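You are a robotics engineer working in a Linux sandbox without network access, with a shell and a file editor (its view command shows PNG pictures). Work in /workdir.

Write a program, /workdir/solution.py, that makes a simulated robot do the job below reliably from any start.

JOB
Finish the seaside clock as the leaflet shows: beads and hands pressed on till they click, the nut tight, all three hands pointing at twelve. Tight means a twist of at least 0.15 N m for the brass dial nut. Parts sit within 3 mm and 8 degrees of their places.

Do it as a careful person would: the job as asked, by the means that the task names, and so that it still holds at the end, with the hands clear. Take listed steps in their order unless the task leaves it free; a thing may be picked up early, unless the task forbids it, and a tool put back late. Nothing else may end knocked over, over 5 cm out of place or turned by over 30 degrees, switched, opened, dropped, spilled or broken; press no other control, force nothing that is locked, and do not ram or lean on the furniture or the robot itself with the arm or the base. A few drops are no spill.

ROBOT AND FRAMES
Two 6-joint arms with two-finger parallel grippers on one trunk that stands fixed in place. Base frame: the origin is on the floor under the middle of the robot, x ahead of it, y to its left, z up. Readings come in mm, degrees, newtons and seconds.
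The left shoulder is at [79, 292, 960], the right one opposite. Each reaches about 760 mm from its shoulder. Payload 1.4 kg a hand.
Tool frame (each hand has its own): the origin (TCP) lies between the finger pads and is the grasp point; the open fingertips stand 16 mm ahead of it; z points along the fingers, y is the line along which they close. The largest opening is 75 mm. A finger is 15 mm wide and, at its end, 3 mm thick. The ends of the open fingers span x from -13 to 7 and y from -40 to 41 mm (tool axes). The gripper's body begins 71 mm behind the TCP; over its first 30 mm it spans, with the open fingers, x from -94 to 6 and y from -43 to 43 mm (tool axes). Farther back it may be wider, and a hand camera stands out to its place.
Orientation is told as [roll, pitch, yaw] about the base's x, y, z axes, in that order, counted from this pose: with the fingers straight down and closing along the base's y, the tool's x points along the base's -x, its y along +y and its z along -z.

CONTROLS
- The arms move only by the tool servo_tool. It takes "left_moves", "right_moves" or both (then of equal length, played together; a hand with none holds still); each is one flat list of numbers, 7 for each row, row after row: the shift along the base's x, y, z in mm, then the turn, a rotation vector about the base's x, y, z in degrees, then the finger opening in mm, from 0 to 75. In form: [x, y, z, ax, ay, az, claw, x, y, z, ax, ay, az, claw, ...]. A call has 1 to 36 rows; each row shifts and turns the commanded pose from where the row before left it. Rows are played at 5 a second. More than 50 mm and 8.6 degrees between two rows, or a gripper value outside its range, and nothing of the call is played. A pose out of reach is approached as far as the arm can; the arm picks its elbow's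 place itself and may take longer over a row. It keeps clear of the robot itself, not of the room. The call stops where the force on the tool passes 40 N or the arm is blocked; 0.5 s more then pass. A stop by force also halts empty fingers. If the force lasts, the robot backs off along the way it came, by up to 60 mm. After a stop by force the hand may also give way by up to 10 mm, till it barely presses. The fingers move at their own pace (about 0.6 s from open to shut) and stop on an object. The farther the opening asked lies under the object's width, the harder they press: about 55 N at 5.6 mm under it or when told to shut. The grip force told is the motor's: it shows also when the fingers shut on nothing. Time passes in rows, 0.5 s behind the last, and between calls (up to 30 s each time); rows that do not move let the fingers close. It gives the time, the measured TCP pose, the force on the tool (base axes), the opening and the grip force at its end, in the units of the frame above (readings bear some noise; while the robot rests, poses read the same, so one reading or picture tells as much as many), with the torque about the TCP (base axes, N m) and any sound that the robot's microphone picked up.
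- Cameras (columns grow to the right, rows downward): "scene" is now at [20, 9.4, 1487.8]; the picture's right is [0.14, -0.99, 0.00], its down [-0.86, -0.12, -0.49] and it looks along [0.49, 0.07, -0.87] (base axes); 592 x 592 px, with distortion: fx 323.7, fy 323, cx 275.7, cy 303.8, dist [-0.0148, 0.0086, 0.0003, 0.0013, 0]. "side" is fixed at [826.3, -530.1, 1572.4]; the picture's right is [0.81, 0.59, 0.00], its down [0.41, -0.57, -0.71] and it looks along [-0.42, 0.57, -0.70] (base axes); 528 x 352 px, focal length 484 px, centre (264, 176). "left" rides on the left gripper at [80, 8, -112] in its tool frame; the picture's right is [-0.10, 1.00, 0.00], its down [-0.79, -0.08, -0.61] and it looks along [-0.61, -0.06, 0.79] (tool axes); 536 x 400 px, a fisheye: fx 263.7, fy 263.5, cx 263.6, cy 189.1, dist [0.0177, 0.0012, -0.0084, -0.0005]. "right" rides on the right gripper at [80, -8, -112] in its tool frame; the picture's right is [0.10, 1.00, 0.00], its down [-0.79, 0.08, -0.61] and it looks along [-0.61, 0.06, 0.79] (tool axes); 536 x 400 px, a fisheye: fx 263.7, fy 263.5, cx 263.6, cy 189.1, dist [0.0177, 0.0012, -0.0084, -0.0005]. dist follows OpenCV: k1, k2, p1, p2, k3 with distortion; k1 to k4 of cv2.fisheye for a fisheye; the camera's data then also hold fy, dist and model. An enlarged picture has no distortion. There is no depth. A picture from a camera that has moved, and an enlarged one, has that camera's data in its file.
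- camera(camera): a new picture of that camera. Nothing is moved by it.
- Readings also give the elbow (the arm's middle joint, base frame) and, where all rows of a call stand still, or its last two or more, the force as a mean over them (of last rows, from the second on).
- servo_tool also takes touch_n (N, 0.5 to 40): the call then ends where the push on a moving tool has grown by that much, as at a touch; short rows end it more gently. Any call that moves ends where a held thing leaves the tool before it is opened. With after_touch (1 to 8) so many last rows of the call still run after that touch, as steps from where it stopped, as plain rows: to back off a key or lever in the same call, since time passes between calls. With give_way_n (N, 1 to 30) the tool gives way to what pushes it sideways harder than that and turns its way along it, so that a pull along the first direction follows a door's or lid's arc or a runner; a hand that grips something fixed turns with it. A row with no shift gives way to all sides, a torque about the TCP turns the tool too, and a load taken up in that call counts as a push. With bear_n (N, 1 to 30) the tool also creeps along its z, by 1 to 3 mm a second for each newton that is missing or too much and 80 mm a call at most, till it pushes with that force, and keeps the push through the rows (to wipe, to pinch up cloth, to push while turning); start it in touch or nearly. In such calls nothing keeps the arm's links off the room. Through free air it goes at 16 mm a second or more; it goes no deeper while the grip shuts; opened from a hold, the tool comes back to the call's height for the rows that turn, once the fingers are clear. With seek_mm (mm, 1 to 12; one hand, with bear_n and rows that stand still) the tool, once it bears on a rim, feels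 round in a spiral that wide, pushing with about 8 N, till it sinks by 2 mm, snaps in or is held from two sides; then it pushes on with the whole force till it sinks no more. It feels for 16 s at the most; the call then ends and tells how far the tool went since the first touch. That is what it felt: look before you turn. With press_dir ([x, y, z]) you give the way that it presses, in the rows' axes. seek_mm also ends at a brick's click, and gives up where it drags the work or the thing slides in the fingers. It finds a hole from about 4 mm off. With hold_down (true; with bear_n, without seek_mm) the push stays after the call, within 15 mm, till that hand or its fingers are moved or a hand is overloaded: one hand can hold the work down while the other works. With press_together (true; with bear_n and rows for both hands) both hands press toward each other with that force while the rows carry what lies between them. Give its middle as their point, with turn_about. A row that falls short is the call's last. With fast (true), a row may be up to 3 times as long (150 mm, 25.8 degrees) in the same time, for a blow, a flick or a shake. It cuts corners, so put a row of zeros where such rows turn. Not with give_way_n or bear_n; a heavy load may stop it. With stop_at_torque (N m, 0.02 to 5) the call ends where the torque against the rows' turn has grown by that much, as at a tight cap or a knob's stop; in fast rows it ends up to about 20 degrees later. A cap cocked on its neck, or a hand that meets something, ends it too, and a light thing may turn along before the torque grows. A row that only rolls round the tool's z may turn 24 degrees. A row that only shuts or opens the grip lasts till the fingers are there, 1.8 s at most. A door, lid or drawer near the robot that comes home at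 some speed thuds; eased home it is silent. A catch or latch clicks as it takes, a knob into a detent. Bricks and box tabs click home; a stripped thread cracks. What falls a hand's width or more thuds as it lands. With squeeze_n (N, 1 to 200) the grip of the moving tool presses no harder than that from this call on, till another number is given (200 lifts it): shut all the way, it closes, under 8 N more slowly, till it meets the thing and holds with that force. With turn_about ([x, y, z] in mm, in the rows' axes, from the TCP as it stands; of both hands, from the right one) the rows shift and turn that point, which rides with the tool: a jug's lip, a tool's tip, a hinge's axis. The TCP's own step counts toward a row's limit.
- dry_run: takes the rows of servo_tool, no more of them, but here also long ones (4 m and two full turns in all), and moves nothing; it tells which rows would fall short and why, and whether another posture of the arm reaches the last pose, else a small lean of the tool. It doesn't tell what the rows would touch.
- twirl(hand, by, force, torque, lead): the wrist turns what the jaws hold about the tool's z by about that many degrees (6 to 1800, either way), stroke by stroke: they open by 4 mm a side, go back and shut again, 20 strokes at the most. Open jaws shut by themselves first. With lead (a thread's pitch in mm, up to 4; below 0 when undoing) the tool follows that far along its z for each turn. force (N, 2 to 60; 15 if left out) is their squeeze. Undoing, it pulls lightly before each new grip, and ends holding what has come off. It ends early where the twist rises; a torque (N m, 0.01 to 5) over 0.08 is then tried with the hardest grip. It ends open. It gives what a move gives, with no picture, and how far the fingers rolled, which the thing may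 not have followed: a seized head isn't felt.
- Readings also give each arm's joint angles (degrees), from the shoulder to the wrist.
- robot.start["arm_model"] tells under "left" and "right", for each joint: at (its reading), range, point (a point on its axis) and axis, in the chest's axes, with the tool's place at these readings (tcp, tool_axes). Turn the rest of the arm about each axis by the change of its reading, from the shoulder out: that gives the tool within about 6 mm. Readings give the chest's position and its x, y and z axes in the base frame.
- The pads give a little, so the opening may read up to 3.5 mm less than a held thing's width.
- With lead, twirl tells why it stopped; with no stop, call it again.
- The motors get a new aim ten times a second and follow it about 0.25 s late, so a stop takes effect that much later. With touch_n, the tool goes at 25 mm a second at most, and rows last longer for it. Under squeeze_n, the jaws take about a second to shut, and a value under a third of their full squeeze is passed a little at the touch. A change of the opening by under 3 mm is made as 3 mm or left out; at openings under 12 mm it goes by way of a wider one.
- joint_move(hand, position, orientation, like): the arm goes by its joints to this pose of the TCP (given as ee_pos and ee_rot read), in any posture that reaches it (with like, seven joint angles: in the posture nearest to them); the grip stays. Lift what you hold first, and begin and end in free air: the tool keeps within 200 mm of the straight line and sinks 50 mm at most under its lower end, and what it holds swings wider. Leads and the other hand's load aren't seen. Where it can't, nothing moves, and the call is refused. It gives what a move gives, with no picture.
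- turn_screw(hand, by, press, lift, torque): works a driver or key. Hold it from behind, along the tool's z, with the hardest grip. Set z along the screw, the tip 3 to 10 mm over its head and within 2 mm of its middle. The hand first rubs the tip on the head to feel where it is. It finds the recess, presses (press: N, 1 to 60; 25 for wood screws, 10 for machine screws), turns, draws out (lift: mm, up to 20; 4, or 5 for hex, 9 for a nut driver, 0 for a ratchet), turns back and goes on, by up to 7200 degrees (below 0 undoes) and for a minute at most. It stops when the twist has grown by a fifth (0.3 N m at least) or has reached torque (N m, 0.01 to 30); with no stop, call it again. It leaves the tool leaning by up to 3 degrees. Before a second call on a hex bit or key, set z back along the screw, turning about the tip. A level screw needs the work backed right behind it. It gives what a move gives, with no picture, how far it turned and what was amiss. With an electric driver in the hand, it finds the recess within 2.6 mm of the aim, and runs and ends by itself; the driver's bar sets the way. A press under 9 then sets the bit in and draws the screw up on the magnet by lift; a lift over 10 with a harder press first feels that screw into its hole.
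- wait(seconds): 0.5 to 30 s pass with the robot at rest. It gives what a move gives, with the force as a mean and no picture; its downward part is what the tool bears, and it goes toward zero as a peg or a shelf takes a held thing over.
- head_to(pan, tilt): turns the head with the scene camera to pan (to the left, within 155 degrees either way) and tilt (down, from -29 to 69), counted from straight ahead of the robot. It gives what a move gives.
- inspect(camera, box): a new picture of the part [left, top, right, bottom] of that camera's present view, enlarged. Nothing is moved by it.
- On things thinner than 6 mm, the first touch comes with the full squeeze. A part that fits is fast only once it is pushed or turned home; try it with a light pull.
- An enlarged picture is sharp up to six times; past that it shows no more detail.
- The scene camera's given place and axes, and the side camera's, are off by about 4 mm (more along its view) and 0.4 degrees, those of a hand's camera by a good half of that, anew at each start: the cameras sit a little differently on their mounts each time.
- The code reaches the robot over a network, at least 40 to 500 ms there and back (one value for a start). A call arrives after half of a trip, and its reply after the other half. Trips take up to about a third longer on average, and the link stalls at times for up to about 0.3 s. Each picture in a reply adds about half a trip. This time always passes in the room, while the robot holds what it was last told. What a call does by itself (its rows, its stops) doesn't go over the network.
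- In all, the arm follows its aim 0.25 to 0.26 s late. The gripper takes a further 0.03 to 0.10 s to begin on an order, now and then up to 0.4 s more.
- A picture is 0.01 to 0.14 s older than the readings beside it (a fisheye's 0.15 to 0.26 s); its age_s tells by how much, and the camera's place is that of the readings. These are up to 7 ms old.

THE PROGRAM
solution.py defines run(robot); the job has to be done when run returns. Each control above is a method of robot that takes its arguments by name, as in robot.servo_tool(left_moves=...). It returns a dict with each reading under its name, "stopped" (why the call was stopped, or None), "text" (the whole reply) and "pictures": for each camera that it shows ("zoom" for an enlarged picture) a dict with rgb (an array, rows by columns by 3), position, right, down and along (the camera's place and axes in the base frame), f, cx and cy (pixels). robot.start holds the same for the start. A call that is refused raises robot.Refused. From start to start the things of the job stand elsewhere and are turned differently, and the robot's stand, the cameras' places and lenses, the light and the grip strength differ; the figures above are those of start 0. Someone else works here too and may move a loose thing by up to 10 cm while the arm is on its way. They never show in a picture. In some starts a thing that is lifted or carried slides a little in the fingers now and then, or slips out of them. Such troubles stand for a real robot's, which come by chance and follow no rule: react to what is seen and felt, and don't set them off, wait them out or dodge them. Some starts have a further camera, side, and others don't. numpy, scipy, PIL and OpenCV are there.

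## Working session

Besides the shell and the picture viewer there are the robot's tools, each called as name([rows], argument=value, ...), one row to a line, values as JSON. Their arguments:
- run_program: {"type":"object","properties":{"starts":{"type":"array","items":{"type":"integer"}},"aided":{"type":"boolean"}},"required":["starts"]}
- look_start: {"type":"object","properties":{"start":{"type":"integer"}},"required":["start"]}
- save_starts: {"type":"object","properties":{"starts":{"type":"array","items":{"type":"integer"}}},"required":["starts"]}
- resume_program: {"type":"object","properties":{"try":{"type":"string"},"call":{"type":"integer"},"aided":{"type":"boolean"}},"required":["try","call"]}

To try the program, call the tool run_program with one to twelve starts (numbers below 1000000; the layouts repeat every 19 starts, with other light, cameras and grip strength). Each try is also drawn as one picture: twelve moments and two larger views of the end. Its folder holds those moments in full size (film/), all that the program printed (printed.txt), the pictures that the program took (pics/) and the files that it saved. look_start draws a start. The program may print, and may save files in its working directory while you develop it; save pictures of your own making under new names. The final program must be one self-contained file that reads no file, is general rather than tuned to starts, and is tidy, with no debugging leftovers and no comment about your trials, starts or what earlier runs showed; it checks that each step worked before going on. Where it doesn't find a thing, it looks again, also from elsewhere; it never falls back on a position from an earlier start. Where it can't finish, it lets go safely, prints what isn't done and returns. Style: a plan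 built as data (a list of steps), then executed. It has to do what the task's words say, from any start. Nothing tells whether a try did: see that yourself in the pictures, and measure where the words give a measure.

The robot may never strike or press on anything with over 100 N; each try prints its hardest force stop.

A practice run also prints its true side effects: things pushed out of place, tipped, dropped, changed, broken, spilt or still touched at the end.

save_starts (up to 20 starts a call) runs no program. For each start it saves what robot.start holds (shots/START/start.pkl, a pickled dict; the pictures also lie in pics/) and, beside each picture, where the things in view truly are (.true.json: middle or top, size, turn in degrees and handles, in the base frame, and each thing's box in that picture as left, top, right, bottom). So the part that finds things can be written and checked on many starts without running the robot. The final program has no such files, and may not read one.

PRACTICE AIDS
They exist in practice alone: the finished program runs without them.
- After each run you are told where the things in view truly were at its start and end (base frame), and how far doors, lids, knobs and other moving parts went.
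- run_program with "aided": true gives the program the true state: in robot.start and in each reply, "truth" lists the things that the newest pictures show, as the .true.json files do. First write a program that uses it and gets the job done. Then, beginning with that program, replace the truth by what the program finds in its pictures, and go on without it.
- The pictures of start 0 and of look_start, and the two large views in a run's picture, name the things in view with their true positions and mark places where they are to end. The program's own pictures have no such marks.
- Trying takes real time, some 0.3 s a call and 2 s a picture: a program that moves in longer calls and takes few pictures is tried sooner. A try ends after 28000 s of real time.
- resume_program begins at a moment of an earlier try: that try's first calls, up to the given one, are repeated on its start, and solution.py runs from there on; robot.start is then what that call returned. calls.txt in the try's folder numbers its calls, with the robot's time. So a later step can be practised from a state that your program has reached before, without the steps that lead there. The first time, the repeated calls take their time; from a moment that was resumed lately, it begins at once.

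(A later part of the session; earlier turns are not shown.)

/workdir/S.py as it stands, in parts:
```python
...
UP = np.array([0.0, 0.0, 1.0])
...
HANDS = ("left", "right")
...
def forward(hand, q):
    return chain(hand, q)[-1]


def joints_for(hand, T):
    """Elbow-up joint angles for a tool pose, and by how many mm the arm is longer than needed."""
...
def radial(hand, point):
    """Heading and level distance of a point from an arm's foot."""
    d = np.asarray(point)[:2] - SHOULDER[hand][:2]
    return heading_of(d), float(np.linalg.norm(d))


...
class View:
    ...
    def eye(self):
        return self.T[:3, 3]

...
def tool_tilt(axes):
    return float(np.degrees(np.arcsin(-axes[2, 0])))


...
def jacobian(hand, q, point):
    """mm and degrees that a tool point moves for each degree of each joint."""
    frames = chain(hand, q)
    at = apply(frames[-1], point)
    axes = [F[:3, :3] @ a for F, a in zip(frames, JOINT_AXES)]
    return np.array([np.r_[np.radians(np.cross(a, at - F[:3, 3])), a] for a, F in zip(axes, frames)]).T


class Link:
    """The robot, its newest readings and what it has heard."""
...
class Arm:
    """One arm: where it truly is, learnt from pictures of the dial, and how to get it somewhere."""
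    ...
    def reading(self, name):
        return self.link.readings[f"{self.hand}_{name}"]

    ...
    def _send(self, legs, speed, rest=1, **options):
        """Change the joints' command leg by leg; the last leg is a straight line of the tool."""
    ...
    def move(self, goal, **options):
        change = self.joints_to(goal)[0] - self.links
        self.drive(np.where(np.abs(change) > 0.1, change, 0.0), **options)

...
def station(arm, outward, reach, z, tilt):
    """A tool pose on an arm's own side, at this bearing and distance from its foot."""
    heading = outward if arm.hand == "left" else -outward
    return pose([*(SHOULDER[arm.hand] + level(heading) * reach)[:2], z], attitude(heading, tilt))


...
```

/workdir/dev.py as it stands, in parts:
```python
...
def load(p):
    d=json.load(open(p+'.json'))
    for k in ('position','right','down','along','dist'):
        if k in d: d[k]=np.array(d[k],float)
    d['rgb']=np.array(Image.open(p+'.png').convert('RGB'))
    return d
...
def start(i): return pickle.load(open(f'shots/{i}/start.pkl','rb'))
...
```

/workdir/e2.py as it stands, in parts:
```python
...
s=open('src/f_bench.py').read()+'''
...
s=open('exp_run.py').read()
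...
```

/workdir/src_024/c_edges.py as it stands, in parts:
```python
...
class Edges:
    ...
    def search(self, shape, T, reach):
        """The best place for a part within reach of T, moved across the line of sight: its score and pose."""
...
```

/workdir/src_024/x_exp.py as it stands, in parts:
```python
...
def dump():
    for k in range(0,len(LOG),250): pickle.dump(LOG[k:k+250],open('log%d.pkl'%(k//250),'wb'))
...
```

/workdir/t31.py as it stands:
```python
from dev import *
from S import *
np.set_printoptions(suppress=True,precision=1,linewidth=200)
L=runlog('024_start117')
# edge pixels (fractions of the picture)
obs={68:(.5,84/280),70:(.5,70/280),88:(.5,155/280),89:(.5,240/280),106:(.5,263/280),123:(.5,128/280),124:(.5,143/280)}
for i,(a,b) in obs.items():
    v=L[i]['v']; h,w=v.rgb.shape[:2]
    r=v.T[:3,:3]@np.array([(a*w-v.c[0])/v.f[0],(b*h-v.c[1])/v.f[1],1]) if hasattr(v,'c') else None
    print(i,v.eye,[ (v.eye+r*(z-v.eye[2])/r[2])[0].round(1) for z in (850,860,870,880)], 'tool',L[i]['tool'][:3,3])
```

```bash
cd /workdir; sed -i 's/v\.c\[/v.centre[/g; s/hasattr(v,.c.)/True/' t31.py; python3 t31.py; sed -n 40,60p src/b_view.py; cat src/c_edges.py | sed -n 75,162p; cat runs/024_start117/printed.txt | head -3; ls runs/024_start117 | head -20
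```

```text
68 [ 154.2 -110.9  920.2] [np.float64(165.6), np.float64(164.0), np.float64(162.4), np.float64(160.8)] tool [ 198.4 -107.5  789.2]
70 [ 154.2 -110.9  920.2] [np.float64(165.6), np.float64(164.0), np.float64(162.4), np.float64(160.8)] tool [ 198.4 -107.5  789.2]
88 [ 152.8 -117.1  898.3] [np.float64(167.2), np.float64(164.2), np.float64(161.2), np.float64(158.3)] tool [ 195.6 -108.4  767.1]
89 [ 150.4 -113.   893.8] [np.float64(167.9), np.float64(163.9), np.float64(159.9), np.float64(155.9)] tool [ 194.8 -107.4  763. ]
106 [ 150.2 -113.6  894.1] [np.float64(169.4), np.float64(165.0), np.float64(160.7), np.float64(156.3)] tool [ 195.1 -108.4  763.4]
123 [ 154.3 -127.   898.8] [np.float64(166.7), np.float64(164.2), np.float64(161.6), np.float64(159.1)] tool [ 195.6 -108.   768.2]
124 [ 154.4 -126.7  896.1] [np.float64(166.5), np.float64(163.9), np.float64(161.3), np.float64(158.6)] tool [ 195.7 -107.7  765.5]
        h, w = self.rgb.shape[:2]
        return ((uv[..., 0] >= margin) & (uv[..., 0] <= w - 1 - margin)
                & (uv[..., 1] >= margin) & (uv[..., 1] <= h - 1 - margin))

    def on_level(self, uv, z):
        """Where pixels of an enlarged picture meet the level plane at height z."""
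        xy = (np.asarray(uv, float) + 0.5 - self.centre) / self.f
        rays = np.concatenate([xy, np.ones_like(xy[..., :1])], -1) @ self.T[:3, :3].T
        return self.eye + rays * (z - self.eye[2]) / rays[..., 2:]

    def sample(self, points, image=None, T=None):
        """The picture's values at a two-dimensional array of points in space."""
        uv = self.project(points, T).astype(np.float32)
        image = self.rgb if image is None else image
        return cv2.remap(image, uv[..., 0], uv[..., 1], cv2.INTER_LINEAR, borderMode=cv2.BORDER_REPLICATE)


def blur(image, sigma):
    return cv2.GaussianBlur(np.asarray(image, np.float32), (0, 0), sigma)
        self.scale = min(1.0, density * np.linalg.norm(point - view.eye) / view.f[0])
        self.density = self.scale * view.f[0] / np.linalg.norm(point - view.eye)
        size = int(round(view.rgb.shape[1] * self.scale)), int(round(view.rgb.shape[0] * self.scale))
        self.scale = np.array(size) / view.rgb.shape[1::-1]
        image = blur(cv2.resize(np.sqrt(view.rgb.astype(np.float32) + 8), size, interpolation=cv2.INTER_AREA), 0.8)
        gx, gy = cv2.Sobel(image, -1, 1, 0), cv2.Sobel(image, -1, 0, 1)
        self.tensor = np.stack([(gx * gx).sum(-1), (gx * gy).sum(-1), (gy * gy).sum(-1)], -1)
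        self.grain = 2.5 * np.median(self.tensor[..., 0] + self.tensor[..., 2]) + 0.25
        self.open = np.ones(self.tensor.shape[:2], np.float32)
        for outline in view.blinds:
            cv2.fillConvexPoly(self.open, cv2.convexHull(np.rint(outline * self.scale).astype(np.int32)), 0.0)
        self.tensor *= self.open[..., None]
        self.maps = None

    def pixels(self, points):
        return (self.view.project(points) + 0.5) * self.scale - 0.5

    def normals(self, points, ways):
        uv = self.pixels(points)
        along = self.pixels(points + 0.1 * ways) - uv
        return uv, along[:, ::-1] * [1, -1] / (np.linalg.norm(along, axis=1, keepdims=True) + 1e-9)

    def strength(self, tensor, nx, ny):
        """How well the edges agree with a direction across them: 1 at best, 0 by chance."""
        across = tensor[..., 0] * nx * nx + 2 * tensor[..., 1] * nx * ny + tensor[..., 2] * ny * ny
        whole = tensor[..., 0] + tensor[..., 2]
        return ((across / (whole + 1e-6)) ** 4 - 0.27) / 0.73 * whole / (whole + self.grain)

    @staticmethod
    def read(image, uv):
        uv = uv.astype(np.float32)
        return cv2.remap(image, uv[..., 0], uv[..., 1], cv2.INTER_LINEAR, borderMode=cv2.BORDER_CONSTANT)

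    def along(self, points, ways):
        """How well an edge shows along a line."""
        uv, n = self.normals(points, ways)
        return self.strength(self.read(self.tensor, uv[None])[0], *n.T).mean()

    def score(self, shape, T):
        """How well a part's edges show, in the direction in which they show least."""
        uv, n = self.normals(*shape.edges(T, self.view.eye))
        due = (n.T * np.maximum(self.read(self.open, uv[None])[0], 0.1)) @ n
        shown = (n.T * self.strength(self.read(self.tensor, uv[None])[0], *n.T)) @ n
        return float(np.linalg.eigvals(np.linalg.solve(due + 0.5 * np.eye(2), shown)).real.min())

    def search(self, shape, T, reach):
        """The best place for a part within reach of T, moved across the line of sight: its score and pose."""
        if self.maps is None:
            angles = np.arange(12) * np.pi / 12
            self.maps = [blur(self.strength(self.tensor, np.cos(a), np.sin(a)), 0.7) for a in angles]
        uv, n = self.normals(*shape.edges(T, self.view.eye))
        bins = np.rint(np.arctan2(n[:, 1], n[:, 0]) * 12 / np.pi).astype(int) % 12
        span = int(reach * self.density) + 1
        total = np.zeros((2 * span + 1,) * 2, np.float32)
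        shares = np.sum(n @ np.linalg.inv(n.T @ n + 0.5 * np.eye(2)) * n, 1).astype(np.float32) / 2
        for (u, v), k, share in zip(np.rint(uv).astype(int) - span, bins, shares):
            block = share * self.maps[k][max(v, 0):max(v + 2 * span + 1, 0), max(u, 0):max(u + 2 * span + 1, 0)]
            total[max(-v, 0):max(-v, 0) + block.shape[0], max(-u, 0):max(-u, 0) + block.shape[1]] += block
        v, u = np.unravel_index(np.argmax(total), total.shape)
        depth = (T[:3, 3] - self.view.eye) @ self.view.T[:3, 2]
        shift = self.view.T[:3, :2] @ ((np.array([u, v]) - span) / self.scale / self.view.f * depth)
        return float(total[v, u]), shifted(T, shift)

    def refine(self, shape, T, doubt, widths=(1.0, 0.7, 0.5, 0.35, 0.25, 0.2)):
        """Fit a part's edges. doubt maps six free numbers of spread one to its shift and turn."""
        start, x = T, np.zeros(doubt.shape[1])
        centre = pose(shape.middle)

        def placed(x):
            return stepped(start @ centre, doubt @ x) @ inverse(centre)

        for width in widths:
            T = placed(x)
            points, ways = shape.edges(T, self.view.eye, 96)
            uv, n = self.normals(points, ways)
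            sigma = max(width * self.density, 1.0)
            t = np.linspace(-2.5, 2.5, 31) * sigma
            tensor = self.read(self.tensor, uv[:, None] + n[:, None] * t[:, None])
            fit = np.maximum(self.strength(tensor, n[:, :1], n[:, 1:]), 0)
            weight = fit ** 2 * np.sqrt(tensor[..., 0] + tensor[..., 2]) * np.exp(-0.5 * (t / sigma) ** 2)
            offset = (weight * t).sum(1) / (weight.sum(1) + 1e-9)
            trust = (fit * weight).sum(1) / (weight.sum(1) + 1e-9) / (1 + (offset / sigma) ** 2)
            local = apply(inverse(T), points)
            J = np.stack([((self.pixels(apply(placed(x + 0.01 * e), local)) - uv) * n).sum(1) / 0.01
                          for e in np.eye(len(x))], -1)
            weighted = J.T * trust / (0.4 * self.density) ** 2
            x = x + np.linalg.solve(weighted @ J + np.eye(len(x)), weighted @ (1.2 * offset) - x)
        return placed(x)
Stopped: the yellow bead cannot be got into a grip that fits.
Not done: the yellow bead on the pin at 6; the yellow bead on the pin at 9; the pink bead on the pin at 1; the pink bead on the pin at 5; the pink bead on the pin at 7; the pink bead on the pin at 11; the white bead on the pin at 2; the white bead on the pin at 4; the white bead on the pin at 8; the white bead on the pin at 10; the collar on the arbor; the nut on the arbor; the hour hand on the arbor; the minute hand on the arbor; the second hand on the arbor.
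calls.txt
film
film.png
log.txt
log0.pkl
pics
printed.txt
sights.pkl
solution.py
```

```bash
cd /workdir; grep -n -B14 -A6 "STOPPED" runs/024_start119/log.txt | cut -c1-230 | head -60; grep -h STOPPED runs/0[12]*/log.txt | grep -v -i "torque\|twist\|left the tool" | cut -c1-130
```

```text
740- settle True 3 [0.7 0.2 0.4] sag -0.2
741-  press 10.0 [-1.5 -1.9  3.3] [-6.11, -1.91, 9.3]
742-  press 0 [-0.3  0.1  6.3] [-7.84, -5.97, -0.12]
743-  sight 363 True [ 0.4  0.5  0.5  0.1 -0.   0.1] 
744-  refit 365 0.49 [-0.  -0.1 -0.2 -0.7 -0.  -0. ] tool [11.8  0.4 26.2] w 33.2
745- on_post [-0.  -0.1 -4.6 -0.7 -0.  -0. ]
746- settle True 2 [0.1 0.7 0.5] sag 0.3
747-  press 10.0 [-0.6 -1.3  2.6] [4.95, 1.87, 11.87]
748-  press 0 [-0.1 -0.2  5.8] [-1.08, -0.9, -0.09]
749-  sight 366 True [ 0.1 -0.3  0.2  0.  -0.1  0. ] 
750-  refit 368 0.52 [ 0.  -0.   0.1 -0.8  0.   0. ] tool [ 8.  -1.5 23.4] w 34.4
751- on_post [ 0.  -0.  -4.7 -0.8  0.   0. ]
752- settle True 5 [-0.  -0.2  0.4] sag 0.0
753-  press 10.0 [-1.1 -1.4  2.6] [-4.19, -1.64, 10.37]
754:  STOPPED stopped in row 7 (right hand): the torque grew by the amount asked; the commanded pose is now the measured one
755-  sight 369 True [-0.7  0.7 -0.4 -0.   0.2 -0.5] 
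756-  press 10.0 [-1.4 -0.8  1.3] [-2.18, -1.12, 11.34]
757-  press 0 [-0.3  1.3  4.3] [-7.84, -3.34, 0.17]
758- twist 0.43
759-  sight 370 True [-0.2 -1.  -0.7 -0.   0.1  0. ] 
760-  refit 372 0.51 [-0.  -0.   0.5 -0.6  0.3  0. ] tool [ 6.7  0.9 16.2] w 33.2
--
907- load True [-1.9 -0.1  3.3] -0.3
908- press 0 [-1.7 -0.4 32. ] [-1.42, 1.48, -0.74]
909-  refit 454 0.37 [-0.1 -0.   0.1 -0.3 -0.5 -0. ] tool [ 6.2 -0.1 18.1] w 12.0
910- load True [-1.7 -0.4  4.7] -0.3
911- settle False 4 [-0.8  0.8 -0.4] sag 0.1
912- sight 455 True [-0.  -0.5 -1.2 -0.1  0.1 -0.2] 
913- settle False 10 [-0.3 -0.  -0.5] sag -0.1
914- press 3.0 [-1.5  0.  28.6] [2.9, -3.16, 4.71]
915- sight 456 True [-0.   0.8  0.8  0.2 -0.   0.1] 
916-  refit 457 0.35 [-0.2  0.1  0.1  0.3 -0.2  0. ] tool [ 4.5 -0.3 21.1] w 12.0
917- load True [-1.8  1.   2. ] -2.0
918- press 6 [-2.6  0.7 28. ] [0.69, -0.04, 5.45]
919- press 9 [-6.7  1.6 22.1] [1.87, -2.47, 9.03]
920- press 12 [-8.7  2.2 19.5] [0.91, -1.14, 11.82]
921:  STOPPED stopped in row 4 (left hand): the force on the tool passed its limit at 54 N (the readings are from after the stop); the commanded pose is now the measured one
922-TROUBLE carry_out the left arm was stopped: stopped in row 4 (left hand): the force on the tool passed its limit at 54 N (the readings are from after the stop); the com | call 1544 pic 457 | carry_out thread press_home press _
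923-RECOVER call 1544
924- note 
925- PUT_DOWN call 1559
926-  rest 4.7 hd 15 tilt 32 lean 2 [439.4 405.1 740. ]
927-   refit 468 0.10 [-0.4  1.4  0.3 -0.3  1.3 -0. ] tool [ 4.4  1.1 20.8] w 11.6
STOPPED stopped in row 1 (right hand): the force on the tool passed its limit at 41 N (the readings are from after the stop); the 
 STOPPED stopped in row 2 (right hand): the force on the tool passed its limit at 44 N (the readings are from after the stop); the
 STOPPED stopped in row 2 (right hand): the force on the tool passed its limit at 44 N (the readings are from after the stop); the
 STOPPED stopped in row 3 (left hand): the force on the tool passed its limit at 41 N (the readings are from after the stop); the 
 STOPPED stopped in row 2 (left hand): the force on the tool passed its limit at 42 N (the readings are from after the stop); the 
 STOPPED stopped in row 33 (left hand): the arm was blocked (forearm on something outside); the commanded pose is now the measured
 STOPPED stopped in row 4 (left hand): the arm was blocked; the commanded pose is now the measured one
STOPPED stopped in row 2 (right hand): the force on the tool passed its limit at 84 N (the readings are from after the stop); the 
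  STOPPED stopped in row 4 (left hand): the force on the tool passed its limit at 54 N (the readings are from after the stop); the
```

```bash
cd /workdir; cp solution.py /tmp/solution_keep.py; cat > solution.py <<'E'
import numpy as np
from PIL import Image
def run(robot):
    print(robot.start['text'][:900])
    for cam,box in (('side',[60,130,260,290]),('scene',[250,330,430,470])):
        try:
            r=robot.inspect(camera=cam,box=box); Image.fromarray(r['pictures']['zoom']['rgb']).save('a_%s.png'%cam)
        except Exception as e: print(e)
E
```

```text
(no output)
```

resume_program(try="024_start117", call=291)

```text
start 117: the program ran to its end; ended at 321 s after 2 calls; force stops 1, the hardest at 84 N; side effects: none; picture: runs/026_start117/film.png
truly, at the start (base frame, mm): white dial collar middle [359.0, 335.0, 761.0], turned -100.0 degrees; red flower bead middle [264.0, -252.0, 757.0], turned 49.0 degrees; pink flower bead middle [203.0, 26.0, 746.0], turned 137.0 degrees; white flower bead middle [370.0, -141.0, 757.0], turned -66.0 degrees; yellow flower bead middle [218.0, -272.0, 749.0], turned -9.0 degrees; white flower bead middle [300.0, -133.0, 757.0], turned 6.0 degrees; pink flower bead middle [421.0, -192.0, 757.0], turned -125.0 degrees; yellow flower bead middle [403.0, -95.0, 757.0], turned -100.0 degrees; pink flower bead middle [290.0, -178.0, 757.0], turned 173.0 degrees; white flower bead middle [241.0, -210.0, 757.0], turned 15.0 degrees; yellow flower bead middle [195.0, -106.0, 746.0], turned -93.0 degrees; white flower bead middle [375.0, -254.0, 757.0], turned -100.0 degrees; pink flower bead middle [357.0, -81.0, 757.0], turned -1.0 degrees; brass dial nut middle [270.0, 264.0, 751.0],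 turned 25.0 degrees; hour hand middle [476.0, 339.0, 762.0], turned -100.0 degrees; minute hand middle [474.0, 274.0, 762.0], turned -100.0 degrees
truly, at the end (base frame, mm): white dial collar middle [359.0, 335.0, 761.0], turned -100.0 degrees; red flower bead middle [490.0, 37.0, 779.0], turned 103.0 degrees; pink flower bead middle [203.0, 26.0, 746.0], turned 137.0 degrees; white flower bead middle [370.0, -141.0, 757.0], turned -66.0 degrees; yellow flower bead middle [218.0, -272.0, 749.0], turned -9.0 degrees; white flower bead middle [300.0, -133.0, 757.0], turned 6.0 degrees; pink flower bead middle [421.0, -192.0, 757.0], turned -125.0 degrees; yellow flower bead middle [401.0, -25.0, 779.0], turned -93.0 degrees; pink flower bead middle [290.0, -178.0, 757.0], turned 173.0 degrees; white flower bead middle [241.0, -210.0, 757.0], turned 17.0 degrees; yellow flower bead middle [189.0, -105.0, 746.0], turned -61.0 degrees; white flower bead middle [375.0, -254.0, 757.0], turned -100.0 degrees; pink flower bead middle [357.0, -81.0, 757.0], turned -1.0 degrees; brass dial nut middle [270.0, 264.0, 751.0], turned 24.0 degrees; hour hand middle [476.0, 339.0, 762.0], turned -100.0 degrees; minute hand middle [474.0, 274.0, 762.0], turned -100.0 degrees
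time_s: 320.4
left_ee_pos: [217.4, 398.7, 999.4]
left_ee_rot: [-0.4, -1.4, 40.3]
left_force: [0.4, 1.0, 0.3]
left_mean force: [0.33, 0.12, 0.17]
left_wrist_torque: [0.02, -0.03, 0.01]
left_grip_width: 74.9
left_grasp_force: 0.1
left_joint angles: [-33.9, -10.5, 0.0, 109.4, 79.6, 89.8, 6.4]
left_elbow: [36.8, 284.1, 1220.0]
right_ee_pos: [192.6, -101.7, 771.4]
right_ee_rot: [2.9, 17.5, 11.3]
right_force: [0.7, 0.6, 0.6]
right_mean force: [1.25, 0.48, 0.4]
right_wrist_torque: [0.04, 0.06, 0.03]
right_grip_width: 11.9
right_grasp_force: 0.0
right_joint angles: [42.8, 32.6, 0.0, 121.5, 39.5, 78.5, 30.6]
right_elbow: [178.8, -189.9, 1183.0]
right joints allow a turn about the tool's z of: [90.0, -80.0]
chest position: [-0.1, 0.1, 960.0]
chest axes: [[1.0, 0.0, 0.0], [0.0, 1.0, 0.0], [0.0, 0.0, 1.0]]
head pan, tilt: [8.1, 65.6]
stops so far: 1, the hardest at 84 N
```

```bash
cd /workdir; cp /tmp/solution_keep.py solution.py; for s in 119 120 122 123 124 126 127 131 132 114; do echo "== $s"; awk '/=====/{st=$3" "$4" "$9} /HELD UP/{print st, NR, $0}' runs/024_start$s/log.txt | sed 's/ *settle False//; s/HELD UP//' | tr -s ' ' | tr '\n' ';' | cut -c1-900; echo; done
```

```text
== 119
white bead 8 432 3 [6.5 4.2 7.5] ;white bead 8 435 2 [8.1 4.7 9. ] ;white bead 8 444 2 [ 3.2 1.6 -8.5] ;white bead 8 447 2 [ 1.5 1.1 -9.7] ;white bead 8 456 3 [ 1.8 1. -6. ] ;white bead 8 459 4 [ 0. -0.3 -4.9] ;second hand 1389 863 2 [-0.8 1.1 -1.6] ;second hand call 956 4 [ 7.5 -6.3 15.3] ;second hand call 959 2 [ 7.6 -6.8 15.9] ;second hand call 969 4 [ 2.4 -1.6 -4.1] ;second hand call 972 2 [ 1.4 -0.6 -5.7] ;

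== 120
pink bead 11 267 4 [1.3 1.4 4.7] ;pink bead 11 304 7 [-0.5 -0.4 1.7] ;pink bead 11 315 8 [6.1 4.3 6. ] ;pink bead 11 324 5 [ 3.1 2. -3.2] ;pink bead 11 327 5 [ 0.1 -0.3 -7.9] ;pink bead 11 338 3 [ 3.2 2.5 -0.8] ;pink bead 11 347 3 [ 3.3 1.9 -2.8] ;pink bead 11 350 3 [ 3.7 2.4 -3.7] ;pink bead 11 367 2 [ 4.6 2.5 -3.1] ;pink bead 11 388 9 [-4.4 -3. -1.2] ;white bead 10 583 2 [ 1.8 1.5 -3.8] ;white bead 10 586 3 [-0.1 0.1 -4. ] ;nut on t 699 7 [ 5.8 -4.2 9.5] ;nut on t 701 6 [ 1.5 -1.6 8.3] ;

== 122

== 123
white bead 10 474 5 [-1.1 -0.2 -2.6] ;

== 124

== 126
second hand 1044 820 2 [ 6.4 -0.5 -11.3] ;second hand 1044 823 2 [ 5.7 0.1 -8. ] ;

== 127
yellow bead 9 248 4 [-2.4 0.8 1.1] ;

== 131
pink bead 7 249 4 [-0.8 -0.8 -6.6] ;pink bead 7 252 3 [-1.5 -1.4 -3.1] ;white bead 2 332 11 [-1. -2. -2.7] ;

== 132
white bead 2 423 9 [-1.2 -0.4 -4.1] ;white bead 8 578 4 [1.9 1.2 1.4] ;collar on t 687 9 [ 3.1 -1.3 6.6] ;nut on t 803 4 [ 6.7 -2.2 12.7] ;nut on t 805 3 [ 3.8 -1.1 9.5] ;nut on t 807 3 [ 5.7 -2.2 15.4] ;

== 114
```

```bash
cd /workdir; sed -n 418,475p runs/024_start119/log.txt | cut -c1-130 | grep -v refit; echo; sed -n 810,830p runs/024_start126/log.txt | cut -c1-130| grep -v refit; echo;  sed -n 795,810p runs/024_start132/log.txt | cut -c1-130| grep -v refit
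```

```text
way right cost 1.2 hd -8 tilt 20 pinch None direct 0.9s
examine 202 white bead s0.67 lean0 hd-104 [ 419.3 -348.8  751. ] -> white bead s0.57 lean0 hd-12 [ 419.1 -349.5  751. ]
correct -0.1
settle True 4 [0.4 0.1 0.7] sag -0.0
correct -0.3
THREAD call 693
 sight 207 True [-0.8  1.1 -0.3 -0.2 -0.1  0.3] 
 load True [-4.2 -0.1 17.1] 
  press 0 [ 7.1  4.6 15. ] [-2.4, -1.74, -0.06]
 settle False 3 [6.5 4.2 7.5] HELD UP
 sight 209 True [ 0.2 -0.9 -0.3 -0.2  0.  -0. ] 
  press 0 [ 8.7  5.2 16.5] [-0.46, -0.33, 0.52]
 settle False 2 [8.1 4.7 9. ] HELD UP
 press 3.0 [8.4 4.1 3.4] [4.72, 3.3, 4.82]
 sight 210 True [ 0.4  0.1  0.7  0.1 -0.1  0. ] 
 load True [8.8 4.3 4.6] 
 press 0 [12.   6.5  7.3] [-6.68, -4.35, 0.0]
 load True [12.1  6.4  7.6] 
  press 0 [ 3.8  2.  -1. ] [-0.78, -0.71, 2.59]
 settle False 2 [ 3.2  1.6 -8.5] HELD UP
 sight 213 True [-1.2 -0.6 -0.7  0.1  0.1  0. ] 
  press 0 [ 2.1  1.5 -2.2] [1.91, 1.53, 2.21]
 settle False 2 [ 1.5  1.1 -9.7] HELD UP
 press 3.0 [ 2.   1.5 -4.1] [-1.76, -1.16, 7.97]
 sight 214 True [ 0.6  0.   1.9 -0.  -0.2 -0. ] 
 load True [ 2.1  1.6 -1.5] 
 press 0 [ 3.4  1.9 -0.2] [-0.44, -0.18, 2.52]
 load True [2.5 1.7 0.9] 
  press 0 [2.4 1.5 1.5] [-0.99, -0.74, 2.93]
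 settle False 3 [ 1.8  1.  -6. ] HELD UP
 sight 217 True [-0.6 -0.3 -2.  -0.1  0.2  0. ] 
  press 0 [0.7 0.2 2.6] [0.56, 0.18, 1.15]
 settle False 4 [ 0.  -0.3 -4.9] HELD UP
 press 3.0 [ 1.8  0.9 -2.8] [-1.75, -0.6, 7.11]
 sight 218 True [-0.1  0.3  1.6  0.1 -0.1 -0. ] 
 load True [ 1.5  1.1 -0.9] 
 press 6 [ 1.   0.7 -2.2] [-2.19, -1.24, 10.04]
  HEARD snap
 press 9 [ 0.8  0.5 -3.3] [-1.56, -0.67, 12.8]
 press 0 [ 1.6  1.2 -1.5] [-1.02, -0.71, 3.15]
 sight 220 True [-0.1 -0.5 -2.2 -0.2  0.1  0. ] 
on_post [ 0.1 -0.  -0.1  0.9 -1.3 -0.1]
===== the white bead on the pin at 10  call 742 t 724.4
find white bead s0.63 lean180 hd21 [ 598.5 -416.9  751. ]
way right cost 27.2 hd 3 tilt 44 pinch None RELAY to right 0.3s
examine 223 white bead s0.63 lean180 hd21 [ 598.5 -416.9  751. ] -> white bead s0.53 lean180 hd144 [ 596.4 -416.3  751. ]

 load True [-1.2  0.1 -3.5] 1.1
 press 9 [ 1.3  0.  21.4] [2.47, -0.07, 10.36]
 press 16 [ 3.   0.3 18.4] [-13.93, 3.29, 17.98]
 press 20 [ 5.6  0.2 16.4] [-9.92, 2.49, 23.02]
 press 24 [ 6.6  0.3 14.6] [-17.46, 4.22, 26.63]
 press 0 [ 6.7 -0.3 19.3] [0.84, -0.06, 3.21]
 load True [-1.   0.7 -8.7] 0.9
  press 0 [ 5.7 -1.9 22. ] [-5.31, 1.18, -0.32]
 settle False 2 [  6.4  -0.5 -11.3] HELD UP
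 sight 414 True [-0.4  1.1 -0.6  0.2 -0.1  0. ] 
  press 0 [ 5.1 -1.3 25.3] [-4.11, 0.97, -0.11]
 settle False 2 [ 5.7  0.1 -8. ] HELD UP
 press 3.0 [ 2.4 -0.1 17.8] [-6.15, 0.9, 3.73]
 sight 415 True [-0.2 -0.3  0.8 -0.1  0.1 -0. ] 
 load True [-0.1  0.4  2. ] 1.4
 press 12 [ 1.7  0.7 25.9] [-6.0, 0.4, 12.44]
 press 20 [ 2.4  0.5 23.3] [-1.12, -0.36, 21.23]
 press 27 [ 3.1  0.7 21.4] [-0.33, -0.54, 27.34]

 on_post [-0.   0.  -2.8 -0.5  0.5  0. ]
 settle True 3 [ 0.1 -0.3  0.8] sag 0.4
  press 10.0 [-1.   0.3  5.9] [3.61, -1.64, 11.69]
  press 0 [-0.4 -0.7  6.9] [-9.18, 3.14, -0.05]
  sight 404 True [-0.2 -0.3  0.3  0.  -0.1  0.1] 
 on_post [-0.  -0.  -3.1 -0.4  0.4  0. ]
  press 0 [ 6.6 -2.5 22.9] [-4.23, 2.4, -0.41]
 settle False 4 [ 6.7 -2.2 12.7] HELD UP
  press 0 [ 3.7 -1.3 19.7] [-1.24, 0.88, -0.63]
 settle False 3 [ 3.8 -1.1  9.5] HELD UP
  press 0 [ 5.6 -2.5 25.5] [-7.8, 4.67, -0.41]
 settle False 3 [ 5.7 -2.2 15.4] HELD UP
TROUBLE carry_out the fingers do not get round the nut | call 1413 pic 406 | carry_out screw take_again
RECOVER call 1413
 note h0.72 m0.67 s0.60 y0.39
```

```bash
cd /workdir; cat S.py > solution.py; cat >> solution.py <<'E'

import pickle
def run(robot):
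    link=Link(robot); out=[]
    for hand in HANDS:
        arm=Arm(link,hand)
        for reach in (300,470):
            arm.move(station(arm,5,reach,850,20))
            cmd=np.zeros(6); q0=arm.q.copy()
            for j,steps in ((1,[-.5]*12+[.5]*12+[-2.5,-2.5,0,2.5,2.5,0]),(2,[-.3]*6+[.3]*8)):
                for d in steps:
                    leg=np.eye(6)[j]*d; cmd=cmd+leg
                    arm._send([leg],10.0,1)
                    Jm=jacobian(hand,arm.q,np.zeros(3))
                    tau=-(np.degrees(Jm[:3]).T@np.array(arm.reading('force'))/1000+Jm[3:].T@np.array(arm.reading('wrist_torque')))
                    out.append((hand,reach,j,cmd.copy(),arm.q-q0,np.degrees(tau/arm.STIFFNESS)))
        arm.move(station(arm,35,190,1000,5))
    pickle.dump(out,open('out.pkl','wb'))
E
```

```text
(no output)
```

run_program(starts=[119,132])

```text
start 119: the program ran to its end; ended at 190 s after 182 calls; force stops 0; side effects: none; picture: runs/027_start119/film.png
truly, at the start (base frame, mm): white dial collar middle [451.0, 222.0, 761.0], turned -90.0 degrees; red flower bead middle [488.0, -369.0, 757.0], turned -2.0 degrees; pink flower bead middle [366.0, -223.0, 746.0], turned 100.0 degrees; white flower bead middle [619.0, -250.0, 757.0], turned -5.0 degrees; yellow flower bead middle [464.0, -436.0, 746.0], turned 108.0 degrees; white flower bead middle [504.0, -247.0, 757.0], turned -90.0 degrees; pink flower bead middle [527.0, -341.0, 757.0], turned 167.0 degrees; yellow flower bead middle [547.0, -180.0, 757.0], turned 35.0 degrees; pink flower bead middle [491.0, -327.0, 757.0], turned 26.0 degrees; white flower bead middle [419.0, -352.0, 757.0], turned -123.0 degrees; yellow flower bead middle [439.0, -247.0, 757.0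], turned -90.0 degrees; white flower bead middle [598.0, -420.0, 746.0], turned 96.0 degrees; pink flower bead middle [508.0, -211.0, 757.0], turned 11.0 degrees; brass dial nut middle [388.0, 51.0, 755.0], turned 173.0 degrees; hour hand middle [565.0, 246.0, 762.0], turned -90.0 degrees; minute hand middle [575.0, 181.0, 762.0], turned -90.0 degrees
truly, at the end (base frame, mm): white dial collar middle [451.0, 222.0, 761.0], turned -90.0 degrees; red flower bead middle [488.0, -369.0, 757.0], turned -2.0 degrees; pink flower bead middle [366.0, -223.0, 746.0], turned 100.0 degrees; white flower bead middle [619.0, -250.0, 757.0], turned -5.0 degrees; yellow flower bead middle [464.0, -436.0, 746.0], turned 108.0 degrees; white flower bead middle [504.0, -247.0, 757.0], turned -90.0 degrees; pink flower bead middle [527.0, -341.0, 757.0], turned 167.0 degrees; yellow flower bead middle [547.0, -180.0, 757.0], turned 35.0 degrees; pink flower bead middle [491.0, -327.0, 757.0], turned 26.0 degrees; white flower bead middle [419.0, -352.0, 757.0], turned -123.0 degrees; yellow flower bead middle [439.0, -247.0, 757.0], turned -90.0 degrees; white flower bead middle [598.0, -420.0, 746.0], turned 96.0 degrees; pink flower bead middle [508.0, -211.0, 757.0], turned 11.0 degrees; brass dial nut middle [388.0, 51.0, 755.0], turned 173.0 degrees; hour hand middle [565.0, 246.0, 762.0], turned -90.0 degrees; minute hand middle [575.0, 181.0, 762.0], turned -90.0 degrees

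start 132: the program ran to its end; ended at 221 s after 182 calls; force stops 0; side effects: none; picture: runs/027_start132/film.png
truly, at the start (base frame, mm): white dial collar middle [421.0, 348.0, 761.0], turned -87.0 degrees; red flower bead middle [538.0, -215.0, 757.0], turned 27.0 degrees; pink flower bead middle [462.0, -42.0, 757.0], turned 102.0 degrees; white flower bead middle [608.0, -131.0, 757.0], turned 109.0 degrees; yellow flower bead middle [423.0, -293.0, 746.0], turned -106.0 degrees; white flower bead middle [504.0, -117.0, 757.0], turned -87.0 degrees; pink flower bead middle [587.0, -169.0, 757.0], turned -85.0 degrees; yellow flower bead middle [600.0, -46.0, 757.0], turned 29.0 degrees; pink flower bead middle [495.0, -168.0, 757.0], turned 118.0 degrees; white flower bead middle [441.0, -194.0, 757.0], turned -99.0 degrees; yellow flower bead middle [439.0, -121.0, 757.0], turned -87.0 degrees; white flower bead middle [618.0, -292.0, 746.0], turned 60.0 degrees; pink flower bead middle [501.0, -63.0, 757.0], turned -87.0 degrees; brass dial nut middle [451.0, 293.0, 755.0], turned -26.0 degrees; hour hand middle [533.0, 380.0, 762.0], turned -87.0 degrees; minute hand middle [548.0, 315.0, 762.0], turned -87.0 degrees
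truly, at the end (base frame, mm): white dial collar middle [421.0, 348.0, 761.0], turned -87.0 degrees; red flower bead middle [538.0, -215.0, 757.0], turned 27.0 degrees; pink flower bead middle [462.0, -42.0, 757.0], turned 102.0 degrees; white flower bead middle [608.0, -131.0, 757.0], turned 109.0 degrees; yellow flower bead middle [423.0, -293.0, 746.0], turned -106.0 degrees; white flower bead middle [504.0, -117.0, 757.0], turned -87.0 degrees; pink flower bead middle [587.0, -169.0, 757.0], turned -85.0 degrees; yellow flower bead middle [600.0, -46.0, 757.0], turned 29.0 degrees; pink flower bead middle [495.0, -168.0, 757.0], turned 118.0 degrees; white flower bead middle [441.0, -194.0, 757.0], turned -99.0 degrees; yellow flower bead middle [439.0, -121.0, 757.0], turned -87.0 degrees; white flower bead middle [618.0, -292.0, 746.0], turned 60.0 degrees; pink flower bead middle [501.0, -63.0, 757.0], turned -87.0 degrees; brass dial nut middle [451.0, 293.0, 755.0], turned -26.0 degrees; hour hand middle [533.0, 380.0, 762.0], turned -87.0 degrees; minute hand middle [548.0, 315.0, 762.0], turned -87.0 degrees
```

```bash
cd /workdir; cat > t32.py <<'E'
import pickle,numpy as np,cv2
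from PIL import Image
W=np.full((700,1400,3),255,np.uint8)
for r,s in enumerate((119,132)):
    o=pickle.load(open(f'runs/027_start{s}/out.pkl','rb'))
    for c,(h,re) in enumerate([(h,re) for h in ('left','right') for re in (300,470)]):
        e=[x for x in o if x[0]==h and x[1]==re]
        X=lambda k:int(c*350+10+k*7.5); Y=lambda v:int(r*350+130-v*30)
        for g in range(-7,4): cv2.line(W,(X(0),Y(g)),(X(44),Y(g)),(225,225,225) if g else (0,0,0),1)
        for f,col in ((lambda x:x[3][x[2]],(0,0,0)),(lambda x:x[4][x[2]],(0,0,255)),(lambda x:x[5][x[2]],(255,0,0)),(lambda x:x[3][x[2]]-x[4][x[2]],(0,160,0))):
            cv2.polylines(W,[np.array([(X(k),Y(f(x))) for k,x in enumerate(e)],np.int32)],False,col,1,cv2.LINE_AA)
        cv2.putText(W,f'{s} {h} {re}',(X(0),r*350+20),0,.5,(0,0,0))
Image.fromarray(W).save('pics/g.png')
E
python3 t32.py
```

```text
(no output)
```

View /workdir/pics/g.png

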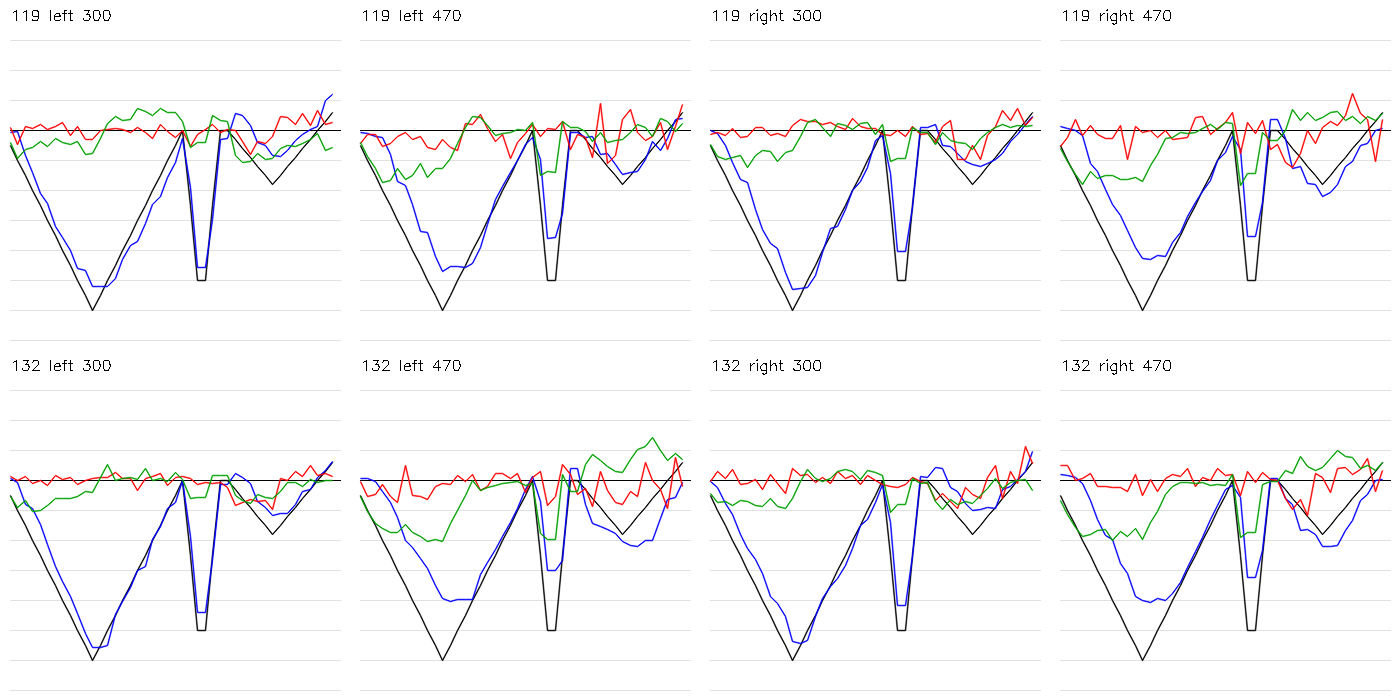

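```bash
cd /workdir; cp /tmp/solution_keep.py solution.py; cat > t33.py <<'E'
from dev import *
from S import *
import re,sys
rows=[]
for d in sorted(sum([glob.glob(f'runs/{r}_*') for r in sys.argv[1:]],[])):
    if not os.path.exists(d+'/sights.pkl'): continue
    Sg=pickle.load(open(d+'/sights.pkl','rb')); k=-1; cur=None
    for l in open(d+'/log.txt'):
        w=l.split()
        if not w: continue
        if w[0]=='=====': name=w[2]; cur=None
        if w[0]=='THREAD': cur=dict(d=d[-3:],name=name,q=None,held=0,rounds=0,calls=[]); rows.append(cur)
        if w[0] in('on_post','SCREW','TROUBLE'): cur=None
        if w[0]=='sight' and w[2]=='True':
            k+=1
            if cur: cur['q']=Sg[k][1]; cur['spare']=joints_for(Sg[k][0],forward(Sg[k][0],Sg[k][1]))[1]; cur['tilt']=tool_tilt(Sg[k][2]); cur['reach']=radial(Sg[k][0],Sg[k][2][:3,3])[1]
        if cur:
            if 'HELD UP' in l: cur['held']+=1
            if w[:2]==['press','3.0']: cur['rounds']+=1
rows=[r for r in rows if r['q'] is not None]
for lo,hi in ((0,10),(10,15),(15,20),(20,30),(30,45),(45,70),(70,100),(100,150),(150,400)):
    e=[r for r in rows if lo<=r['spare']<hi]
    if e: print(lo,hi,len(e),'held %.2f rounds %.2f'%(np.mean([r['held']>0 for r in e]),np.mean([r['rounds'] for r in e])))
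for r in rows:
    if r['held'] or r['rounds']>3: print(r['d'],r['name'],r['q'].round(),'spare %.0f tilt %.0f reach %.0f'%(r['spare'],r['tilt'],r['reach']),r['held'],r['rounds'])
E
python3 t33.py 024
```

```text
0 10 6 held 0.83 rounds 4.17
10 15 1 held 0.00 rounds 1.00
15 20 8 held 0.12 rounds 1.50
20 30 27 held 0.04 rounds 2.15
30 45 36 held 0.11 rounds 1.56
45 70 40 held 0.03 rounds 1.43
70 100 21 held 0.00 rounds 1.24
100 150 21 held 0.00 rounds 1.19
150 400 24 held 0.04 rounds 1.58
119 pink [27. 72. 34. 38.  2.  2.] spare 8 tilt 35 reach 630 0 7
119 white [35. 79. 16. 69.  1.  3.] spare 0 tilt 15 reach 550 6 3
119 second [-38.  78.  15.  62.  13.  31.] spare 0 tilt 26 reach 586 1 2
119 second [-40.  76.  22.  57.  22.  32.] spare 1 tilt 31 reach 588 4 2
120 pink [35. 79. 21. 47. -1. -2.] spare 1 tilt 32 reach 614 10 10
120 white [38. 66. 45. 32. -0. -2.] spare 20 tilt 34 reach 609 2 4
122 red [43. 62. 52. 27. -1. -5.] spare 29 tilt 35 reach 613 0 8
123 white [43. 60. 57. 27.  1. -3.] spare 36 tilt 36 reach 606 1 3
126 second [-12.  65.  51.  84.  -7.  19.] spare 27 tilt -23 reach 389 2 9
127 red [-20.  54.  65.  35.   4.  14.] spare 50 tilt 25 reach 549 0 6
127 yellow [37. 46. 84.  9.  3. -6.] spare 94 tilt 39 reach 563 0 4
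127 yellow [-13.  29. 109.  10.  -2.   1.] spare 169 tilt 30 reach 450 1 4
127 pink [-24.  55.  64.  35.   4.  14.] spare 48 tilt 26 reach 555 0 4
131 pink [47. 57. 57. 41.  1.  1.] spare 36 tilt 26 reach 550 2 1
131 white [33. 72. 30. 54.  0.  1.] spare 5 tilt 25 reach 582 1 1
131 white [-20.  29. 112.   9.  -2.  -3.] spare 178 tilt 31 reach 428 0 4
132 red [-21.  62.  51.  34.   1.  -0.] spare 28 tilt 32 reach 597 0 8
132 white [32. 60. 55. 27.  0. -5.] spare 33 tilt 35 reach 610 1 1
132 white [46. 63. 54. 25.  1. -4.] spare 32 tilt 34 reach 611 1 8
132 collar [-24.  52.  67.  37.  -1.  -0.] spare 55 tilt 23 reach 529 1 2
```

```bash
cd /workdir; cat > t34.py <<'E'
import glob,sys,re
for d in sorted(sum([glob.glob(f'runs/{r}_*') for r in sys.argv[2:]],[])):
    cur=None; out=[]; prev=''
    for l in open(d+'/log.txt'):
        w=l.split()
        if not w: continue
        if w[0]=='=====': name=w[2]+(w[8] if w[3]=='bead' else ''); cur=None
        if w[0]=='THREAD': cur=[d[-3:]+' '+name]; out.append(cur); st=None
        if w[0] in('on_post','SCREW','TROUBLE'): cur=None
        if cur is None: continue
        v=re.search(r'\[(.*?)\]',l); v=v and ','.join('%.1f'%float(x) for x in v.group(1).replace(',',' ').split()[:3])
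        if w[0]=='settle': st=v
        if w[0]=='press': prev=w[1]
        if w[0]=='refit': pic=w[1]
        if w[0]=='load' and prev=='3.0': cur.append(f'{st}>{v}#{pic}'); prev=''
    for c in out:
        if len(c)>int(sys.argv[1]): print(' | '.join(c))
E
python3 t34.py 4 024
```

```text
119 pink11 | -0.2,-0.2,-1.0>0.4,-0.8,3.7#144 | -1.2,-0.7,-4.1>-1.1,-1.0,3.3#148 | -1.0,-0.5,-1.0>-0.5,-0.2,2.7#152 | -2.1,-1.1,-3.1>0.9,0.9,2.8#156 | 0.5,0.5,2.3>-1.3,-0.3,3.9#160 | -0.3,-0.2,1.0>-0.7,1.0,2.9#164 | 0.1,0.0,-2.2>2.3,1.2,-0.7#168
120 pink11 | -0.3,-0.0,-0.2>0.2,-0.3,3.4#142 | -0.3,0.1,0.5>1.0,0.7,1.3#146 | -0.3,-0.2,-0.6>2.4,1.8,-0.4#150 | -0.5,-0.4,1.7>-1.3,-0.7,3.4#154 | 6.1,4.3,6.0>4.6,3.2,4.1#158 | 0.1,-0.3,-7.9>1.7,1.5,-0.2#162 | 3.2,2.5,-0.8>6.3,3.8,6.1#166 | 3.7,2.4,-3.7>4.2,2.8,2.5#174 | 0.1,-0.1,0.2>0.0,-0.4,7.1#186 | -4.4,-3.0,-1.2>-4.2,-3.1,5.8#194
120 white10 | -0.0,-0.0,-0.9>2.1,2.0,-0.3#296 | -0.1,0.1,-4.0>2.4,2.3,-0.5#300 | 0.6,0.2,0.7>1.9,1.9,-0.5#304 | 0.4,0.4,1.5>2.4,2.2,-1.7#308
122 red12 | 0.1,-0.3,0.6>1.5,0.4,2.7#40 | -0.1,0.1,-1.0>0.0,0.4,3.4#44 | -0.7,-0.3,-1.2>-0.7,-0.1,3.0#48 | 0.1,0.6,1.2>-8.3,-4.9,-2.8#52 | -0.3,-0.1,1.5>-7.9,-4.9,-1.9#56 | 0.0,-0.1,-0.1>-1.6,-0.4,2.8#60 | -1.6,-1.8,-2.4>-1.2,-2.4,3.2#64 | -0.4,-0.9,-3.4>1.6,1.2,-1.3#68
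126 second | 0.8,-0.3,-0.2>-0.8,-0.2,1.9#352 | -0.1,-0.2,0.2>-6.2,0.4,-8.1#356 | -0.3,0.2,0.7>-8.9,4.2,-11.0#364 | 0.4,0.6,0.2>-10.5,5.6,-10.3#376 | 1.9,-0.3,-0.0>-4.5,0.4,-9.4#384 | 0.5,0.1,0.7>-8.0,0.9,-3.8#392 | -1.7,0.4,-0.5>-3.3,0.2,-3.1#404 | 1.7,-0.5,0.8>-1.2,0.1,-3.5#412 | 5.7,0.1,-8.0>-0.1,0.4,2.0#416
127 red12 | 0.3,-0.1,-0.4>-1.2,0.5,3.7#45 | 0.5,0.1,0.6>-1.1,1.1,3.5#49 | 0.1,0.1,-0.2>-0.0,0.5,2.8#53 | 0.4,0.8,0.3>2.7,-1.2,6.0#57 | -2.6,0.9,-1.1>-2.9,1.3,3.6#61 | -0.5,0.1,-1.6>0.9,0.1,1.9#65
127 yellow3 | -0.2,-0.1,-0.8>-0.3,0.1,3.6#80 | -0.7,-0.7,0.7>-1.4,-0.8,3.9#84 | -1.0,-1.0,-2.3>-0.1,-0.8,3.7#88 | 0.5,0.5,1.0>0.9,0.5,2.5#92
127 yellow9 | -0.1,0.0,0.5>-0.4,0.2,2.6#126 | 0.2,0.1,-0.3>3.9,-1.0,7.5#130 | 0.3,0.0,-0.0>1.4,-0.4,7.1#134 | 0.9,-0.1,1.2>0.9,-0.3,0.1#138
127 pink1 | -1.4,0.7,-2.2>-0.5,0.6,3.5#151 | 0.2,-0.1,0.4>-1.5,1.1,3.6#155 | -0.1,0.3,1.0>-1.6,1.3,3.8#159 | 0.4,-0.1,-0.3>1.4,-0.4,1.3#163
131 white8 | 0.1,-0.0,-0.3>-0.5,-0.3,3.4#208 | -0.4,-0.0,-0.3>0.2,-0.4,2.7#212 | 0.2,-0.3,0.8>0.8,-0.6,5.6#216 | -0.8,0.2,-0.8>0.2,-0.5,0.5#220
132 red12 | -0.9,-0.7,1.1>-1.0,-0.5,3.4#45 | -0.3,0.0,0.5>-2.2,0.9,3.5#49 | -1.3,0.4,-2.8>-1.0,0.3,3.5#53 | -0.3,-0.2,-2.0>1.8,-1.3,5.4#57 | -0.6,0.0,-1.1>-2.4,1.0,2.7#61 | -1.6,0.5,-3.5>0.1,1.0,3.4#65 | -0.7,0.2,0.1>-1.7,-0.2,3.7#69 | 1.4,-0.6,1.2>1.3,-0.6,0.1#73
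132 white8 | -0.8,-0.1,-0.9>-0.7,0.7,3.5#247 | -0.0,-0.1,-1.1>0.6,-0.2,3.1#251 | 0.4,0.1,0.7>-1.0,-1.1,2.6#255 | -1.2,-1.3,-3.6>-0.5,-0.6,3.4#259 | -0.4,-0.2,0.5>-2.8,-1.9,3.7#263 | -1.1,-1.2,-2.4>-2.7,-1.1,2.7#267 | 0.4,0.4,1.0>-1.0,-1.7,3.7#275 | -0.5,-0.4,0.5>-8.0,-7.3,-0.6#283
```

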